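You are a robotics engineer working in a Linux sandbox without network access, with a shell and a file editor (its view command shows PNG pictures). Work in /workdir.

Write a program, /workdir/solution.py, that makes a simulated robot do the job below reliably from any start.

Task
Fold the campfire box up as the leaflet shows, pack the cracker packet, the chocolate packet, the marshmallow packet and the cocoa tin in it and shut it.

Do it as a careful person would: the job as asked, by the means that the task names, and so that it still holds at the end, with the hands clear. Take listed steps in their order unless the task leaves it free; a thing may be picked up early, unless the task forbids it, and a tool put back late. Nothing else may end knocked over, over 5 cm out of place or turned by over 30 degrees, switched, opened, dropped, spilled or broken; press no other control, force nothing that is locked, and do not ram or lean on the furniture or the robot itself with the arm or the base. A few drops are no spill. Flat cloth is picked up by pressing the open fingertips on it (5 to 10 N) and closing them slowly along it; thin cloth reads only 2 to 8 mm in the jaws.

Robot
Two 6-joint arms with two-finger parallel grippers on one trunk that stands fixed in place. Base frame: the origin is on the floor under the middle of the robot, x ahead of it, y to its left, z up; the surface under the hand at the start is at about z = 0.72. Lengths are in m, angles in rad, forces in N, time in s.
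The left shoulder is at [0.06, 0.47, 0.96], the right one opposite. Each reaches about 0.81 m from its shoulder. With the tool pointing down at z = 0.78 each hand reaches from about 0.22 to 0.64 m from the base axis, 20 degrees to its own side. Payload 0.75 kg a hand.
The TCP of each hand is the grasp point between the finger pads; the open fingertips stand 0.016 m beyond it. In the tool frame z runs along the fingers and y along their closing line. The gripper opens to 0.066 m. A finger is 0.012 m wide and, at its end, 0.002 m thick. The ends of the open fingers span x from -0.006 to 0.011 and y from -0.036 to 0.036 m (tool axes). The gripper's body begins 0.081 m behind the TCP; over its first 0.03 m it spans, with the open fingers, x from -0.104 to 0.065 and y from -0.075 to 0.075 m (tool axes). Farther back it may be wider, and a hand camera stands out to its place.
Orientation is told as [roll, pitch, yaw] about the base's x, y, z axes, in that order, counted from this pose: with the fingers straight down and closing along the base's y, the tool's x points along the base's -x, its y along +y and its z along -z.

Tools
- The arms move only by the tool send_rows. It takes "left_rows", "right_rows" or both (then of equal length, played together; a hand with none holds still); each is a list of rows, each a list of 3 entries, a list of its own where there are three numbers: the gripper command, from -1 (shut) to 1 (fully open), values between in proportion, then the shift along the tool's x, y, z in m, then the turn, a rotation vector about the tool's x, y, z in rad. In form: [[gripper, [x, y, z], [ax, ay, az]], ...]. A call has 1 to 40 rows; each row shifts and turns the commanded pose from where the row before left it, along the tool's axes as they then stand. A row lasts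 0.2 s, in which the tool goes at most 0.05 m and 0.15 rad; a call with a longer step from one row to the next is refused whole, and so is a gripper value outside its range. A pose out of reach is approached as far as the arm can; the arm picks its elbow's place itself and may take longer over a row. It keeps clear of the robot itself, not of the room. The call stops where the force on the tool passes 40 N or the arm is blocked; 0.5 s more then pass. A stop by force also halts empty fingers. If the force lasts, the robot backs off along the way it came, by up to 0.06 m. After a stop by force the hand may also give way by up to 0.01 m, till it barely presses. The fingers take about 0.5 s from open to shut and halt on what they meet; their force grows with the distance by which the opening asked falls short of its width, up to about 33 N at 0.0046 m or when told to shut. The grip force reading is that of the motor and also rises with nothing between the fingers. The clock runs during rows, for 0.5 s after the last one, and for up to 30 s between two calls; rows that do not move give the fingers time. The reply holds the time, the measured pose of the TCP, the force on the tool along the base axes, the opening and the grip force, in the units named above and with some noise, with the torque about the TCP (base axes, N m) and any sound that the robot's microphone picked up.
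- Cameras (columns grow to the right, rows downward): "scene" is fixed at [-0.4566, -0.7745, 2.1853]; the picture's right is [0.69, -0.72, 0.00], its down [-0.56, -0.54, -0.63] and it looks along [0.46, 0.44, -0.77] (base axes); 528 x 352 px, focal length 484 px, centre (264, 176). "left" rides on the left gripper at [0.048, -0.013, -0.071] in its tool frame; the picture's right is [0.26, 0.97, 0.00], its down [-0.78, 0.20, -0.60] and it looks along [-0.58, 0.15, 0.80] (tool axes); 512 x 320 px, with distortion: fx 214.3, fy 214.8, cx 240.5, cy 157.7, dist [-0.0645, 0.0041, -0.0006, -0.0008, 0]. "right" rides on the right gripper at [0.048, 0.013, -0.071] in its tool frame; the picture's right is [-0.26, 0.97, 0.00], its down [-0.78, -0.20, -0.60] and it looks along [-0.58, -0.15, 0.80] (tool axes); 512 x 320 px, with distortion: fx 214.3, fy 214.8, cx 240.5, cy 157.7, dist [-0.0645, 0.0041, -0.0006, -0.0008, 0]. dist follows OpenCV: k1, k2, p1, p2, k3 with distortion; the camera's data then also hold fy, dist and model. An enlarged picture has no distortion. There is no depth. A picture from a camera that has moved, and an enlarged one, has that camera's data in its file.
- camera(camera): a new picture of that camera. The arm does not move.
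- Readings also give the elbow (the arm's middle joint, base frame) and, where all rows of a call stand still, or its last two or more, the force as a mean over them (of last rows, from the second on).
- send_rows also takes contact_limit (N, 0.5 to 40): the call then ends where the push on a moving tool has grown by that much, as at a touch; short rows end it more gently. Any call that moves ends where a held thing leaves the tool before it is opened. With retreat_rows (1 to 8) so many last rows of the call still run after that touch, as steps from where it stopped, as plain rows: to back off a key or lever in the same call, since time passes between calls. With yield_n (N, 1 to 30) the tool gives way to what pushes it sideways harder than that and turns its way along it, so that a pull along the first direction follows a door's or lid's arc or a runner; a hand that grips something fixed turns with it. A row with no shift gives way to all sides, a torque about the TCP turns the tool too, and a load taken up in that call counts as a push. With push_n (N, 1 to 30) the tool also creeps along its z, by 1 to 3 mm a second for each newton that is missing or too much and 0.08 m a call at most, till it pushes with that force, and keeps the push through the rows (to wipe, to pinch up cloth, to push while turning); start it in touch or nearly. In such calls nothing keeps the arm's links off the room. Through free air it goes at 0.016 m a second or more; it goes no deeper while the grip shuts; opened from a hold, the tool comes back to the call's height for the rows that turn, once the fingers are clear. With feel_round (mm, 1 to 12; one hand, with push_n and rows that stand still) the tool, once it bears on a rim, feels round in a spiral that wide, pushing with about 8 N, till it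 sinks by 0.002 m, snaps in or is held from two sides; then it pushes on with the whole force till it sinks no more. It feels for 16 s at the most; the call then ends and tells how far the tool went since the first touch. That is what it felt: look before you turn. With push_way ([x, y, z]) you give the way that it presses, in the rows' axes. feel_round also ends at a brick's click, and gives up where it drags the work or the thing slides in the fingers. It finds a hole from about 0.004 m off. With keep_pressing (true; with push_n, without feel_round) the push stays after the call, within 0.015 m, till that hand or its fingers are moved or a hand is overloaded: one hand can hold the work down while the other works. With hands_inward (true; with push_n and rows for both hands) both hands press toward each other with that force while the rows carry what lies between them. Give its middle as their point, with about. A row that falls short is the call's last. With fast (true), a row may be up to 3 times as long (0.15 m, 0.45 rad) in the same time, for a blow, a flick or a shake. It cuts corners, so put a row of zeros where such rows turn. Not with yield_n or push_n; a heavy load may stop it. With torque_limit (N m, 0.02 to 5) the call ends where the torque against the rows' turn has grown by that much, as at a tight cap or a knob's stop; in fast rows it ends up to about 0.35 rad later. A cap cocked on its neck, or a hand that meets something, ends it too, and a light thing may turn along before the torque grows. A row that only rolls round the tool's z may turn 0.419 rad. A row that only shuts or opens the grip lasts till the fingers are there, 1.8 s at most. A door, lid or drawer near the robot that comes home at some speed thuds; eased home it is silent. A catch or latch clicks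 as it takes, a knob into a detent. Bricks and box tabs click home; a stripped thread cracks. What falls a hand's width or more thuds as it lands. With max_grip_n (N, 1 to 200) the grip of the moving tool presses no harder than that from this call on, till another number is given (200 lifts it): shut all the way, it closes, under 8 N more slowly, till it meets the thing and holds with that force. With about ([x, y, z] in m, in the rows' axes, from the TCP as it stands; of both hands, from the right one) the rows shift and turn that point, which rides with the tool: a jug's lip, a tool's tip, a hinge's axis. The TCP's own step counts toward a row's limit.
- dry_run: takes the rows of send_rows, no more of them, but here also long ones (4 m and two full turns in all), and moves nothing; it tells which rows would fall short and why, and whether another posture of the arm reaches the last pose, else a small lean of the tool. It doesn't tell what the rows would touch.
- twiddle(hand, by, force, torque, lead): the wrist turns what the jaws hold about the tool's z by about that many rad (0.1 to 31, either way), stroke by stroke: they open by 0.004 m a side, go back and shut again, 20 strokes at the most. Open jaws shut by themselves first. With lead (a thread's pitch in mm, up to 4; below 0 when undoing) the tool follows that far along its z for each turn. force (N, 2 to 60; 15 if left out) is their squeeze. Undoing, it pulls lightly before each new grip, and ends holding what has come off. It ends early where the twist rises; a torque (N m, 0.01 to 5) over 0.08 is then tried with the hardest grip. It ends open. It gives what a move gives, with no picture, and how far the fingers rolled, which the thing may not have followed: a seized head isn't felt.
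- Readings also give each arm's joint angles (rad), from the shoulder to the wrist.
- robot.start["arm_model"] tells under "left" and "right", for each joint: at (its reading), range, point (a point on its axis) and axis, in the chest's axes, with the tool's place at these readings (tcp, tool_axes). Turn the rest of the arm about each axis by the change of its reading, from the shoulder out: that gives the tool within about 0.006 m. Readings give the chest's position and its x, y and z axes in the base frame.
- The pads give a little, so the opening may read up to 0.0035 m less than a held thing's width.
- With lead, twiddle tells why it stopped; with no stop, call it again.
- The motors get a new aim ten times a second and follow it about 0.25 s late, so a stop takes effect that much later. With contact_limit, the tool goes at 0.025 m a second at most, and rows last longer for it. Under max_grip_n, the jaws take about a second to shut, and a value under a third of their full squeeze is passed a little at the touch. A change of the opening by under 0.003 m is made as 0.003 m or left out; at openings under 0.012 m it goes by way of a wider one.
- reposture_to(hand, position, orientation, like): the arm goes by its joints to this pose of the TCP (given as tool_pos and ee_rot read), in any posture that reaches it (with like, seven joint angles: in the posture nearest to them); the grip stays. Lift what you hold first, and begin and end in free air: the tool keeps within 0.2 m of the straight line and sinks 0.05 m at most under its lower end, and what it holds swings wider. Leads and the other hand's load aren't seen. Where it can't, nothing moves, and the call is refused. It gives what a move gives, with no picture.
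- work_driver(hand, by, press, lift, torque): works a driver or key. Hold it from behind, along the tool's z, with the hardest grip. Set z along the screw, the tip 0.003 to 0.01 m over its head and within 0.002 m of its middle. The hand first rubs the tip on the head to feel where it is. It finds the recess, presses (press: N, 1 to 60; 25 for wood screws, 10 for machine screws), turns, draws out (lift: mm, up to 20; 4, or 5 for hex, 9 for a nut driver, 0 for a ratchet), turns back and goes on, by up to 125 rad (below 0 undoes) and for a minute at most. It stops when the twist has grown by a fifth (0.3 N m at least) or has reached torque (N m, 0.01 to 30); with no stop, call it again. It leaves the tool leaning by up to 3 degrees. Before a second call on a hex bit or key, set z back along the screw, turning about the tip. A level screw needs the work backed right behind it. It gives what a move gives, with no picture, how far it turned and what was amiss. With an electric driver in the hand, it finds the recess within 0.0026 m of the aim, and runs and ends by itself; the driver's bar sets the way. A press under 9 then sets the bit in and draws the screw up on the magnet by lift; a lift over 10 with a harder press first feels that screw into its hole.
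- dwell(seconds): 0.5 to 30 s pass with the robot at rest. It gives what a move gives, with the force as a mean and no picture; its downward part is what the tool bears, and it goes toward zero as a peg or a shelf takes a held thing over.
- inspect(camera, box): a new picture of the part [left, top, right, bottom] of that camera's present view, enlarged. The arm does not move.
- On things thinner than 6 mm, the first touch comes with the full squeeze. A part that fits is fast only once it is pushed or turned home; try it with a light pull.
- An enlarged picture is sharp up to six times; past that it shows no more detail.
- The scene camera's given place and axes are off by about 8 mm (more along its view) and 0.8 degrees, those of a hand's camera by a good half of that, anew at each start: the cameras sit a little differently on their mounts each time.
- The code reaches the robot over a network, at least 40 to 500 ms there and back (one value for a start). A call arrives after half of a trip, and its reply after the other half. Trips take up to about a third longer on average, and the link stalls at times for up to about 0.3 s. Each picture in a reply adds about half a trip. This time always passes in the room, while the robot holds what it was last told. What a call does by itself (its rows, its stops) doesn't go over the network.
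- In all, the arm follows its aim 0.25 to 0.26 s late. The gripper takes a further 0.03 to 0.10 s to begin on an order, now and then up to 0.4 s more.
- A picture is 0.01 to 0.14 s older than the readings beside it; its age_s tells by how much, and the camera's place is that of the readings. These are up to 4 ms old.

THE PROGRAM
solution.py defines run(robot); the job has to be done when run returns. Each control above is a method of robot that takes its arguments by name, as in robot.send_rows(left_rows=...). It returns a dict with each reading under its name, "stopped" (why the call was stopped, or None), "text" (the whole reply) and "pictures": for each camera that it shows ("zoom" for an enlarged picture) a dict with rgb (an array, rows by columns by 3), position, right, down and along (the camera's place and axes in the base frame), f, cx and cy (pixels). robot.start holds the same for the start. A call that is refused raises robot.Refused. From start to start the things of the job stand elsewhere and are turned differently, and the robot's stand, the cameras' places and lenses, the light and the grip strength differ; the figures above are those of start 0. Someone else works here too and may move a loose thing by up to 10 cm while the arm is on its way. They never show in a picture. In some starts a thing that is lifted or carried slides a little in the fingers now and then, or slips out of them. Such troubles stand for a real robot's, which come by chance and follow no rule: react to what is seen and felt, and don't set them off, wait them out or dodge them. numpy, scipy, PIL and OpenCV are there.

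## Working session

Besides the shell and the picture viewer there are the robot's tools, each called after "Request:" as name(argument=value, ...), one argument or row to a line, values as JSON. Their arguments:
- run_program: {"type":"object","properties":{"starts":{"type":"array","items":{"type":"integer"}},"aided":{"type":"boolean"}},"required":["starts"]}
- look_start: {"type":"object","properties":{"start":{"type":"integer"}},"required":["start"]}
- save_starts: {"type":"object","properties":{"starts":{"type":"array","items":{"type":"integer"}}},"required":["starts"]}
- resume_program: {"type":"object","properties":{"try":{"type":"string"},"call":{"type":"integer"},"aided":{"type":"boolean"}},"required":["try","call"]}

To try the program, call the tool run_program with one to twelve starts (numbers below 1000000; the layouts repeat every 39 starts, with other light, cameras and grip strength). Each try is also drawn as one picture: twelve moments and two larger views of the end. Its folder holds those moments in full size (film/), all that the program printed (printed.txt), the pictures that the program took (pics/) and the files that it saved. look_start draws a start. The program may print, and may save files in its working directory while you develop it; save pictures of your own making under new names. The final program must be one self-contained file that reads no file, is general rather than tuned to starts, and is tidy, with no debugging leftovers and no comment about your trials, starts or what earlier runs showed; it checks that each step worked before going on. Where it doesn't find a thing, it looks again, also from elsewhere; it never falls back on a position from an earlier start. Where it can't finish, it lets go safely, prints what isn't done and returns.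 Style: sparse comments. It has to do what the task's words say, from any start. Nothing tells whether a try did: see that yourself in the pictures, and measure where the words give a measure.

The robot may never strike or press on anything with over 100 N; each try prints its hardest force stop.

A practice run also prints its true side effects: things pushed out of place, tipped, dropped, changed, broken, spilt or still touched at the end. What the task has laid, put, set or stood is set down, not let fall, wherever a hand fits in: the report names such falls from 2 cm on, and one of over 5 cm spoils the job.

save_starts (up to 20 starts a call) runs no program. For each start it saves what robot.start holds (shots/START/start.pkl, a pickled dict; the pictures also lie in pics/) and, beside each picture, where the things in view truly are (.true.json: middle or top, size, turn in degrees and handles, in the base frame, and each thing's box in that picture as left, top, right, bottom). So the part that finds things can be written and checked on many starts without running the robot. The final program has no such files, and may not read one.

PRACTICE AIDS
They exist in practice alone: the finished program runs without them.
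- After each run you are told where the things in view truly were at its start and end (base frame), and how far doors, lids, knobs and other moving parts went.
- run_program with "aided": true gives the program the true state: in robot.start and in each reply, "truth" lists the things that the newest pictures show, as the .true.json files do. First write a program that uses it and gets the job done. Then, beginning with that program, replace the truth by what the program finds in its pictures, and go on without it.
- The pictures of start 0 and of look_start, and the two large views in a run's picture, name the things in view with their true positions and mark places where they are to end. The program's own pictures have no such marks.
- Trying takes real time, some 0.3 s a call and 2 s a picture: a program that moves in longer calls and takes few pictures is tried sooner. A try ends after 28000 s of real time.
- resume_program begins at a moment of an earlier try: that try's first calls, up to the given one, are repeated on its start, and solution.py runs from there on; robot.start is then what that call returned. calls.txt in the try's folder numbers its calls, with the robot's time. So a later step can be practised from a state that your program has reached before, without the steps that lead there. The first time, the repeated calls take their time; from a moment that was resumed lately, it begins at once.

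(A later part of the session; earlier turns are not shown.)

```bash
cd /workdir; ls; wc -l src/*.py dev/*.py
```

```text
dev
pics
runs
shots
solution.py
src
start0
   110 src/a_geo.py
    92 src/b_shapes.py
    97 src/c_view.py
    64 src/d_fit.py
   121 src/e_world.py
   107 src/f_arm.py
   119 src/g_rig.py
   135 src/h_lever.py
   291 src/j_job.py
    76 dev/H.py
     3 dev/S.py
    57 dev/exp30.py
    25 dev/fitkp.py
    25 dev/lay.py
   113 dev/lib0.py
    98 dev/lib1.py
   155 dev/lib2.py
    69 dev/lib3.py
    28 dev/lib4.py
    91 dev/lib5.py
    61 dev/lib6.py
    21 dev/mont.py
     5 dev/off.py
    28 dev/pics.py
    17 dev/plot.py
     4 dev/sub.py
    14 dev/vis.py
  2026 total
```

```bash
cd /workdir; cat src/a_geo.py src/b_shapes.py
```

```text
from functools import lru_cache

import cv2
import numpy as np
from scipy.optimize import least_squares
from scipy.spatial.transform import Rotation

HANDS = ('left', 'right')
TABLE = 0.72
UP = np.array([0, 0, 1.0])
DOWN_AXES = np.diag([-1.0, 1, -1])
TIP, TIP_X = 0.016, 0.0039
rad = np.radians


class Failed(Exception):
    pass


def rv(v):
    return cv2.Rodrigues(np.asarray(v, float))[0]


def rotvec(R):
    return Rotation.from_matrix(R).as_rotvec()


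def ry(a):
    c, s = np.cos(a), np.sin(a)
    return np.array([[c, 0, s], [0, 1, 0], [-s, 0, c]])


def rz(a):
    c, s = np.cos(a), np.sin(a)
    return np.array([[c, -s, 0], [s, c, 0], [0, 0, 1]])


def cs(degrees):
    return np.cos(rad(degrees)), np.sin(rad(degrees))


def unit(v):
    v = np.asarray(v, float)
    return v / (np.linalg.norm(v, axis=-1, keepdims=True) + 1e-12)


def wrap(a):
    return (a + np.pi) % (2 * np.pi) - np.pi


def frame(z, x):
    z = unit(z)
    x = unit(np.asarray(x, float) - z * (z @ x))
    return np.stack([x, np.cross(z, x), z], 1)


UPPER, CRANK, FORE, HAND = 0.3, 0.0596, 0.3, 0.1997 + TIP
LOW = np.array([-3.05, -1.81, 0.035, -3.05, -1.83, -3.05])
HIGH = np.array([3.05, 1.22, 3.1, 3.05, 2.19, 3.05])
STIFFNESS = np.array([65, 210, 300, 45, 60, 30.0])
FLEX = np.array([0, 0.002, 0.003, 0.035, 0.03, 0])


class Kin:
    """Poses are those of the point between the fingertips."""

    def __init__(self, shoulder):
        self.S = np.array(shoulder, float)

    def chain(self, q):
        A0 = rz(q[0])
        A1 = A0 @ ry(q[1])
        A2 = A1 @ ry(q[2])
        A3 = A2 @ rz(q[3])
        R = A3 @ ry(q[4]) @ rz(q[5])
        elbow = self.S + A1 @ [CRANK, 0, UPPER]
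        wrist = elbow + A2[:, 2] * FORE
        return (wrist + R[:, 2] * HAND, R, np.array([self.S, self.S, elbow, wrist, wrist, wrist]),
                np.array([UP, A0[:, 1], A0[:, 1], A2[:, 2], A3[:, 1], R[:, 2]]))

    def fk(self, q):
        return self.chain(q)[:2]

    def levers(self, q):
        """The tip's motion per joint, and each joint's lever to the hand's weight."""
        p, R, points, axes = self.chain(q)
        return np.cross(axes, p - points), -np.cross(axes, p - 0.136 * R[:, 2] - points)[:, 2]

    def true(self, q, error):
        """The middle of the fingertips' ends, given the arm's six joint offsets and the shift of its shoulder."""
        p, R = self.fk(q + error[:6] + FLEX * self.levers(q)[1])
        return p + error[6:9] + TIP_X * R[:, 0], R

    def solve(self, p, R, error, near=None):
        q = self.ik(p - error[6:9] - TIP_X * R[:, 0], R, near)
        return q - error[:6] - FLEX * self.levers(q)[1]

    def ik(self, p, R, near=None):
        w = p - R[:, 2] * HAND - self.S
        u, k = np.hypot(UPPER, CRANK), np.arctan2(CRANK, UPPER)
        e = np.arccos(np.clip((w @ w - u * u - FORE ** 2) / (2 * u * FORE), -1, 1))
        q0, q2 = np.arctan2(w[1], w[0]), e + k
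        q1 = np.arctan2(np.hypot(w[0], w[1]), w[2]) - np.arctan2(FORE * np.sin(e), u + FORE * np.cos(e)) - k
        M = (rz(q0) @ ry(q1 + q2)).T @ R
        q = np.array([q0, q1, q2, np.arctan2(M[1, 2], M[0, 2]), np.arccos(np.clip(M[2, 2], -1, 1)),
                      np.arctan2(M[2, 1], -M[2, 0])])
        if near is None:
            return q
        flipped = np.r_[q[:3], q[3] + np.pi, -q[4], q[5] + np.pi]
        return min((near + wrap(c - near) for c in (q, flipped)), key=lambda c: np.abs(c - near).sum())
CARD = 0.003


class Solid:
    """A convex prism, given by its outline in mm, with points along its edges."""

    def __init__(self, outline, height, step=0.006):
        v = np.array(outline, float) / 1000
        if np.sum(v[:, 0] * np.roll(v[:, 1], -1) - v[:, 1] * np.roll(v[:, 0], -1)) < 0:
            v = v[::-1]
        e = np.roll(v, -1, 0) - v
        self.outline, self.height = v, height
        out = np.c_[unit(e)[:, ::-1] * [1, -1], np.zeros(len(v))]
        self.normals = np.vstack([out, UP, -UP])
        self.offsets = np.r_[(out[:, :2] * v).sum(1), height, 0]
        rows = []
        for i in range(len(v)):
            a, b = np.r_[v[i], 0], np.r_[v[i] + e[i], 0]
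            edges = [(a + UP * height, b + UP * height, out[i], UP), (a, b, out[i], -UP)]
            if height > 2 * CARD:
                edges.append((a, a + UP * height, out[i], out[i - 1]))
            for p, q, m, n in edges:
                count = max(1, round(np.linalg.norm(q - p) / step))
                rows += [(p + (q - p) * (k + 0.5) / count, unit(q - p), m, n) for k in range(count)]
        self.points, self.tangents, self.face1, self.face2 = np.array(rows).transpose(1, 0, 2)

    def rim(self, eye):
        sight = eye - self.points
        return (sight * self.face1).sum(1) * (sight * self.face2).sum(1) < 0

    def hit(self, eye, rays):
        rate = rays @ self.normals.T
        t = (self.offsets - self.normals @ eye) / np.where(rate == 0, 1e-12, rate)
        return np.where(rate < 0, t, 0).max(1).clip(0) < np.where(rate >= 0, t, np.inf).min(1)


def both(half):
    return half + [(-x, y) for x, y in half[::-1]]


def make_panels():
    """name: (solid, parent, point on the crease, way from the crease to the free edge), flat, lid toward +y."""
    table = {
        'base': (both([(91.5, -86.7), (91.5, 86.6)]), None, (0, 0), (0, 0)),
        'front': (both([(93.5, -136.6), (93.5, -86.7)]), 'base', (0, -86.7), (0, -1)),
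        'top': (both([(89.5, -143.4), (89.5, -136.6)]), 'front', (0, -136.6), (0, -1)),
        'inner': (both([(86.5, -191), (89.5, -143.4)]), 'top', (0, -143.4), (0, -1)),
        'back': (both([(91.7, 86.6), (91.7, 136.6)]), 'base', (0, 86.6), (0, 1)),
        'lid': (both([(87, 136.6), (87, 299.5)]), 'back', (0, 136.6), (0, 1)),
        'flap': (both([(82.5, 299.5), (70.5, 341.5)]), 'lid', (0, 299.5), (0, 1)),
    }
    wing = [(87, 143.5), (93, 146), (103, 151.5), (112, 161), (120, 174), (129, 189), (129, 277), (87, 293)]
    for s in (-1, 1):
        for name, outline, parent, crease, way in (
                ('side', [(91.5, -83.3), (141.7, -83.3), (141.7, 83.3), (91.5, 83.3)], 'base', (91.5, 0), (s, 0)),
                ('front ear', [(95, -83.3), (140.3, -83.3), (140.3, -122.5), (130, -142.5), (95, -142.5)],
                 ('side', s), (0, -83.3), (0, -1)),
                ('back ear', [(95, 83.3), (140.3, 83.3), (140.3, 121.5), (130, 141), (95, 141)],
                 ('side', s), (0, 83.3), (0, 1)),
                ('wing', wing, 'lid', (87, 0), (s, 0)),
                ('tab', [(34, -191), (67, -191), (67, -194), (34, -194)], 'inner', (0, 0), (0, 0))):
            table[name, s] = ([(s * x, y) for x, y in outline], parent, (s * crease[0], crease[1]), way)
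    return {name: (Solid(outline, CARD), parent, np.r_[np.array(crease) / 1000, CARD / 2], np.r_[way, 0.0])
            for name, (outline, parent, crease, way) in table.items()}


PANELS = make_panels()
CREASES = [name for name, panel in PANELS.items() if panel[3].any()]


def pose_panels(place, angles):
    poses = {None: (np.r_[place[:2], TABLE], rz(place[2]))}
    angle = dict(zip(CREASES, angles))
    for name, (_, parent, crease, way) in PANELS.items():
        p, R = poses[parent]
        if angle.get(name):
            Q = R @ rv(np.array([way[1], -way[0], 0]) * angle[name])
            p, R = p + (R - Q) @ crease, Q
        poses[name] = p, R
    return [(PANELS[name][0], *poses[name]) for name in PANELS]


class Item:
    def __init__(self, length, width, height, round_=False):
        self.length, self.width, self.height, self.round = length / 1000, width / 1000, height / 1000, round_
        outline = ([np.multiply(cs(a), width / 2) for a in range(0, 360, 18)] if round_
                   else both([(length / 2, -width / 2), (length / 2, width / 2)]))
        self.solid = Solid(outline, self.height, 0.004)


ITEMS = {'cracker packet': Item(105, 54, 28), 'chocolate packet': Item(90, 40, 18),
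         'marshmallow packet': Item(58, 52, 28), 'cocoa tin': Item(45, 45, 28, True)}
```

```bash
cd /workdir; cat src/c_view.py src/d_fit.py src/e_world.py
```

```text
def sample(image, uv):
    flat = uv.reshape(-1, uv.shape[-2], 2).astype('f4')
    out = cv2.remap(image, flat[..., 0], flat[..., 1], cv2.INTER_LINEAR)
    return out.reshape(uv.shape[:-1] + image.shape[2:])


class View:
    """A picture without distortion; hand and q tell where a hand's camera was."""

    def __init__(self, picture, hand=None, q=None):
        self.hand, self.q = hand, q
        self.eye = np.array(picture['position'], float)
        self.axes = frame(picture['along'], picture['right'])
        self.f, self.centre = picture['f'], np.array([picture['cx'], picture['cy']], float)
        rgb = np.asarray(picture['rgb'], 'f4')
        if picture.get('dist') is not None:
            matrix = lambda fy: np.array([[self.f, 0, self.centre[0]], [0, fy, self.centre[1]], [0, 0, 1]])
            given = matrix(picture.get('fy', self.f))
            self.centre = self.centre + (30, 20)
            maps = cv2.initUndistortRectifyMap(given, np.array(picture['dist'], float), None, matrix(self.f),
                                               (rgb.shape[1] + 60, rgb.shape[0] + 40), cv2.CV_32FC1)
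            rgb = cv2.remap(rgb, *maps, cv2.INTER_CUBIC)
        self.rgb = cv2.GaussianBlur(rgb, (0, 0), 0.7).clip(0, 255)

    def pixels(self, local):
        return local[..., :2] / np.maximum(local[..., 2:], 1e-3) * self.f + self.centre

    def project(self, points, camera):
        return self.pixels((points - camera[0]) @ camera[1])

    def rays(self, uv, camera):
        return np.concatenate([(uv - self.centre) / self.f, np.ones(uv.shape[:-1] + (1,))], -1) @ camera[1].T

    def inside(self, uv, border=3):
        return ((uv > border) & (uv < np.array(self.rgb.shape[1::-1]) - border)).all(-1)


def covered(solids, eye, rays):
    return np.any([solid.hit((eye - p) @ R, rays @ R) for solid, p, R in solids], 0)


def silhouette(view, camera, solids):
    """Which edge points of the solids stand against the background, and their outward normals in the picture."""
    rim = np.concatenate([solid.rim((camera[0] - p) @ R) for solid, p, R in solids])
    points = edge_points(solids)
    tangents = np.vstack([solid.tangents @ R.T for solid, _, R in solids])
    outward = np.vstack([(solid.face1 + solid.face2) @ R.T for solid, _, R in solids])
    uv = view.project(points, camera)
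    along = view.project(points + tangents * 1e-3, camera) - uv
    index = np.flatnonzero(rim & view.inside(uv) & (np.linalg.norm(along, axis=1) > 0.05)
                           & ((points - camera[0]) @ camera[1][:, 2] > 0.03))
    uv, normal = uv[index], unit(along[index])[:, ::-1] * [1, -1]
    normal *= np.sign(((view.project(points[index] + outward[index] * 1e-4, camera) - uv) * normal).sum(1))[:, None]
    free = ~np.any([covered(solids, camera[0], view.rays(uv + normal * d, camera)) for d in (1, 5)], 0)
    return index[free], normal[free]


def edge_points(solids):
    return np.vstack([solid.points @ R.T + p for solid, p, R in solids])


def finger_outline(opening):
    """Points on the fingertips' silhouettes in tool axes, the edges' directions and points within the fingers."""
    rows = []
    for s in (-1, 1):
        half = opening * 500 - 0.4
        for a, b, count in (((8.9, 0, 0), (-1.1, 0, 0), 5), ((-1.1, 0, 0), (-10.9, 3.4, -20), 8),
                            ((8.9, 2.1, 0), (13.3, 10, -20), 8)):
            a, b, within = (np.add(v, (0, half, 0)) * (1, s, 1) / 1000 for v in (a, b, (1, 2, -8)))
            rows += [(a + (b - a) * t, unit(b - a), within) for t in np.linspace(0.2, 0.8 if count == 5 else 1, count)]
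    return np.array(rows).transpose(1, 0, 2)


def find_mount(view, tip, axes, opening):
    """The camera's true place in tool axes, from where the open fingertips show, and the misfit in pixels."""
    points, tangents, within = finger_outline(opening)
    given, turn = (view.eye - tip) @ axes, axes.T @ view.axes
    bright = view.rgb.max(2)
    pixels = lambda p, m: view.project(p, (given + m[:3], turn @ rv([0, 0, m[3]])))
    m, prior = np.zeros(4), np.array([0.005, 0.005, 0.005, 0.006])
    for reach in (4, 3, 2, 2):
        uv = pixels(points, m)
        normal = unit(pixels(points + tangents * 1e-3, m) - uv)[:, ::-1] * [1, -1]
        normal *= np.sign(((uv - pixels(within, m)) * normal).sum(1))[:, None]
        if reach == 4:
            shifts = np.mgrid[-30:31, -30:31].reshape(2, -1).T[:, None]
            level = np.log(bright + 25)
            for part in np.split(np.arange(len(uv)), 2):
                at, n = uv[part] + shifts, 3 * normal[part]
                uv[part] += shifts[(sample(level, at + n) - sample(level, at - n)).clip(-1, 0.5).mean(1).argmax()]
        steps = np.arange(-reach, reach + 0.1, 0.25)
        profile = sample(bright, uv[:, None] + steps[:, None] * normal[:, None])
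        rise = profile[:, 4:] - profile[:, :-4]
        seen, clear = uv + normal * steps[rise.argmax(1) + 2][:, None], rise.max(1) > 6
        misfit = lambda m: ((pixels(points, m) - seen) * normal).sum(1)[clear]
        m = least_squares(lambda m: np.r_[misfit(m) / 0.4, m / prior], m, loss='soft_l1', x_scale=prior).x
    return given + m[:3], turn @ rv([0, 0, m[3]]), np.sqrt((np.sum(misfit(m) ** 2) + (~clear).sum()) / len(clear))
def card_edges(view, camera, solids, uv, normal, steps):
    """Along each normal: how clearly card gives way to the blue table, and whether it is one of the two."""
    r, g, b = np.moveaxis(sample(view.rgb, uv[:, None] + steps[:, None] * normal[:, None]) + 2, -1, 0)
    hue = np.stack([np.log(r / g), np.log(b / g)], -1)
    tan = (r > 45) & (np.abs(hue - (0.24, -0.38)) < (0.16, 0.24)).all(-1)
    own = np.median(hue[tan], 0) if tan.sum() > 50 else np.array([0.24, -0.38])
    card = (r > 24) & (np.abs(hue - own) < np.add((0.1, 0.16), 1.5 / r[..., None])).all(-1)
    table = b > 1.08 * r + 2
    blue = b - r * np.exp(own[1] - own[0])
    shift = lambda a, k: np.roll(a, -k, 1)
    rise = (shift(blue, 2) - shift(blue, -2)) / (shift(b, 5) + 30)
    return rise * shift(card, -6) * shift(table, 5), (card | table) & (np.maximum(r, b) > 50)


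def fit(view, scene, mean, cov, edges=card_edges, noise=0.0005):
    """Moves the state, within its covariance, till the silhouette of scene(state) lies on the picture's edges.

    Returns the state, its covariance, the number of points matched and their share of those in sight."""
    value, axes = np.linalg.eigh(cov)
    root = (axes * np.sqrt(value.clip(0)))[:, value > 1e-10]
    rng = np.random.default_rng(0)
    w, spread = np.zeros(root.shape[1]), np.eye(root.shape[1])
    for stage in range(4):
        camera, solids = scene(mean + root @ w)
        index, normal = silhouette(view, camera, solids)
        if len(index) < 8:
            return mean, cov, 0, 0.0
        points = edge_points(solids)[index]
        uv = view.project(points, camera)
        J = []
        for column in root.T:
            c, s = scene(mean + root @ w + column * 1e-3)
            J.append(((view.project(edge_points(s)[index], c) - uv) * normal).sum(1) * 1e3)
        J = np.array(J).T
        sigma = np.hypot(0.5, noise * view.f / ((points - camera[0]) @ camera[1][:, 2]))
        reach = np.clip(3 * np.sqrt(((J @ spread) * J).sum(1)) + 3 * sigma + 2, 4, 60)
        steps = np.arange(-int(reach.max()) - 4, int(reach.max()) + 4.1, 0.5)
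        rise, known = edges(view, camera, solids, uv, normal, steps)
        before, after = np.roll(rise, 1, 1), np.roll(rise, -1, 1)
        strength = rise * (rise > before) * (rise >= after) * (np.abs(steps) < reach[:, None])
        at = steps + 0.25 * ((after - before) / (2 * rise - before - after + 1e-9)).clip(-1, 1)
        best = np.argsort(-strength, 1)[:, :3]
        peaks = np.where(np.take_along_axis(strength, best, 1) > 0.08, np.take_along_axis(at, best, 1), 1e3)
        peaks += (J @ w)[:, None]
        weight = min(1, 25 / len(index))
        if stage < 2:
            for _ in range(7):
                draws = w + rng.standard_normal((500, len(w))) @ np.linalg.cholesky(spread + 1e-9 * np.eye(len(w))).T
                width = np.sqrt(((J @ spread) * J).sum(1) / 2 + 4 * sigma ** 2)
                off = np.abs((draws @ J.T)[..., None] - peaks).min(2) / width
                cost = 6 * weight * (off ** 2 / (1 + off ** 2)).sum(1) + 0.15 * (draws ** 2).sum(1)
                elite = draws[np.argsort(cost)[:50]]
                w, spread = elite.mean(0), 0.25 * spread + 0.75 * np.cov(elite.T)
        for scale in (6, 4, 3, 2, 2):
            target = peaks[np.arange(len(peaks)), np.abs(peaks - (J @ w)[:, None]).argmin(1)]
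            off = (target - J @ w) / sigma
            trust = weight / sigma ** 2 / (1 + (off / scale) ** 2) ** 2
            posterior = np.linalg.inv(np.eye(len(w)) + J.T * trust @ J)
            w = posterior @ J.T @ (trust * target)
        spread = 0.15 * np.eye(len(w)) + posterior if stage == 0 else posterior
    matched = int((np.abs(off) < 2.5).sum())
    sight = (known[:, np.abs(steps) <= 4].mean(1) > 0.6) | (np.abs(off) < 2.5)
    view.trace = uv, normal, index, off, sigma, sight
    return mean + root @ w, root @ posterior @ root.T, matched, matched / max(1, sight.sum())
class World:
    """A Kalman filter over the errors of arms and cameras, the places of things and the creases' angles."""

    def __init__(self):
        arm = [0.025, 0.007, 0.008, 0.045, 0.045, 0.04, 0.005, 0.003, 0.003, 0.006, 0.006, 0.003]
        sigmas = {'left': arm, 'right': arm, 'scene': [0.01] * 3 + [0.012] * 3, 'jitter': [0] * 6, 'box': [0] * 3}
        sigmas.update({name: [0] for name in CREASES})
        sigmas.update({name: [0] * 3 for name in ITEMS})
        ends = np.cumsum([len(s) for s in sigmas.values()])
        self.at = {name: np.arange(end - len(s), end) for (name, s), end in zip(sigmas.items(), ends)}
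        self.x, self.P = np.zeros(ends[-1]), np.diag(np.concatenate(list(sigmas.values())) ** 2)
        self.kin, self.mount = {}, {}

    def __getitem__(self, name):
        return self.x[self.at[name]]

    def guess(self, name, value, sigma):
        i = self.at[name]
        self.x[i], self.P[i], self.P[:, i] = value, 0, 0
        self.blur(name, sigma)

    def blur(self, name, sigma):
        self.P[self.at[name], self.at[name]] += np.square(sigma)

    def sigma(self, name):
        return np.sqrt(self.P[self.at[name], self.at[name]])

    def angle(self, crease):
        return float(np.degrees(self[crease][0]))

    def expect(self, crease, degrees, sigma=5):
        self.guess(crease, rad(degrees), rad(sigma))

    def point(self, x, y, z=0):
        return np.r_[self['box'][:2], TABLE] + self.way(x, y, z) / 1000

    def way(self, x, y, z=0):
        return rz(self['box'][2]) @ [x, y, z]

    def camera(self, view, x=None):
        x = self.x if x is None else x
        error, jitter = x[self.at[view.hand or 'scene']], x[self.at['jitter']]
        if view.hand is None:
            return view.eye + error[:3], rv(error[3:]) @ view.axes
        p, R = self.kin[view.hand].true(view.q, error)
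        Q = R @ rv(error[9:] + jitter[3:])
        offset, turn = self.mount[view.hand]
        return p - TIP_X * R[:, 0] + jitter[:3] + Q @ offset, Q @ turn

    def solids(self, thing, x=None):
        x = self.x if x is None else x
        place = x[self.at[thing]]
        if thing == 'box':
            return pose_panels(place, [x[self.at[name][0]] for name in CREASES])
        return [(ITEMS[thing].solid, np.r_[place[:2], TABLE], rz(place[2]))]

    def match(self, view, thing):
        """The state that this view suggests, its covariance, the points matched and their share."""
        self.guess('jitter', 0, [0.0004] * 3 + [0.002] * 3 if view.hand else 0)
        names = [view.hand or 'scene', 'jitter', thing] + (CREASES if thing == 'box' else [])
        i = np.concatenate([self.at[name] for name in names])
        i = i[self.P[i, i] > 1e-12]

        def scene(part):
            x = self.x.copy()
            x[i] = part
            return self.camera(view, x), self.solids(thing, x)

        before = self.P[np.ix_(i, i)]
        mean, cov, count, share = fit(view, scene, self.x[i], before, card_edges if thing == 'box' else item_edges)
        gain = np.linalg.solve(before + 1e-14 * np.eye(len(i)), self.P[i]).T
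        return self.x + gain @ (mean - self.x[i]), self.P - gain @ (before - cov) @ gain.T, count, share

    def choose(self, view, thing, suppositions, least=0.75):
        """Keeps the supposition that the view bears out best, if it bears out any."""
        kept, tries = (self.x, self.P), []
        for suppose in suppositions:
            self.x, self.P = kept[0].copy(), kept[1].copy()
            suppose()
            tries.append(self.match(view, thing))
        x, P, count, share = max(tries, key=lambda t: t[2] * t[3] ** 2)
        good = count >= 20 and share > least
        self.x, self.P = (x, (P + P.T) / 2) if good else kept
        return good

    def see(self, view, thing='box'):
        return self.choose(view, thing, [lambda: None])

    def measure(self, view, crease, angles):
        return self.choose(view, 'box', [lambda a=a: self.expect(crease, a, 6) for a in angles])

    def plan_view(self, view, height=0.0):
        """The picture laid onto a level plane over the table, cell by cell of GRID."""
        camera = self.camera(view)
        cells = np.dstack([GRID, np.full(GRID.shape[:2], TABLE + height)])
        return sample(view.rgb, view.project(cells, camera))

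    def find_box(self, view):
        """Searches the whole table for the box, folded as it is known to be."""
        r, g, b = np.moveaxis(self.plan_view(view) + 2, -1, 0)
        tan = (r > 40) & (np.abs(np.log(r / g) - 0.24) < 0.16) & (np.abs(np.log(b / g) + 0.38) < 0.24)
        evidence = np.pad(tan.astype('f4') - ((b > 1.1 * r) & (b > 50)), 100)
        sight = np.array([0.4, 0, TABLE]) - self.camera(view)[0]
        angles, found = [self[name][0] for name in CREASES], []
        for yaw in rad(np.arange(0, 360, 3)):
            shape = np.zeros((201, 201), 'u1')
            for solid, p, R in pose_panels(np.array([0, 0, yaw]), angles):
                corners = solid.outline @ R[:, :2].T + p
                corners = corners[:, :2] - (corners[:, 2:] - TABLE) * sight[:2] / sight[2]
                cv2.fillConvexPoly(shape, np.int32((corners / CELL + 100.5)[:, ::-1]), 1)
            ring = cv2.dilate(shape, np.ones((9, 9), 'u1')) - shape
            score = cv2.matchTemplate(evidence, shape.astype('f4') - ring * (ring > 0) * np.float32(1.5), cv2.TM_CCORR)
            found.append((score.max(), np.r_[GRID[np.unravel_index(score.argmax(), score.shape)], yaw]))
        best = max(found, key=lambda f: f[0])[1]
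        turned = max((f for f in found if np.cos(f[1][2] - best[2]) < 0), key=lambda f: f[0])[1]
        return self.choose(view, 'box', [lambda p=p, k=k: self.guess('box', p, np.multiply([0.03, 0.03, 0.08], k))
                                         for p, k in ((best, 0.4), (best, 1), (turned, 0.4))])


CELL = 0.004
GRID = np.mgrid[0.1:0.85:CELL, -0.8:0.8:CELL].transpose(1, 2, 0)
```

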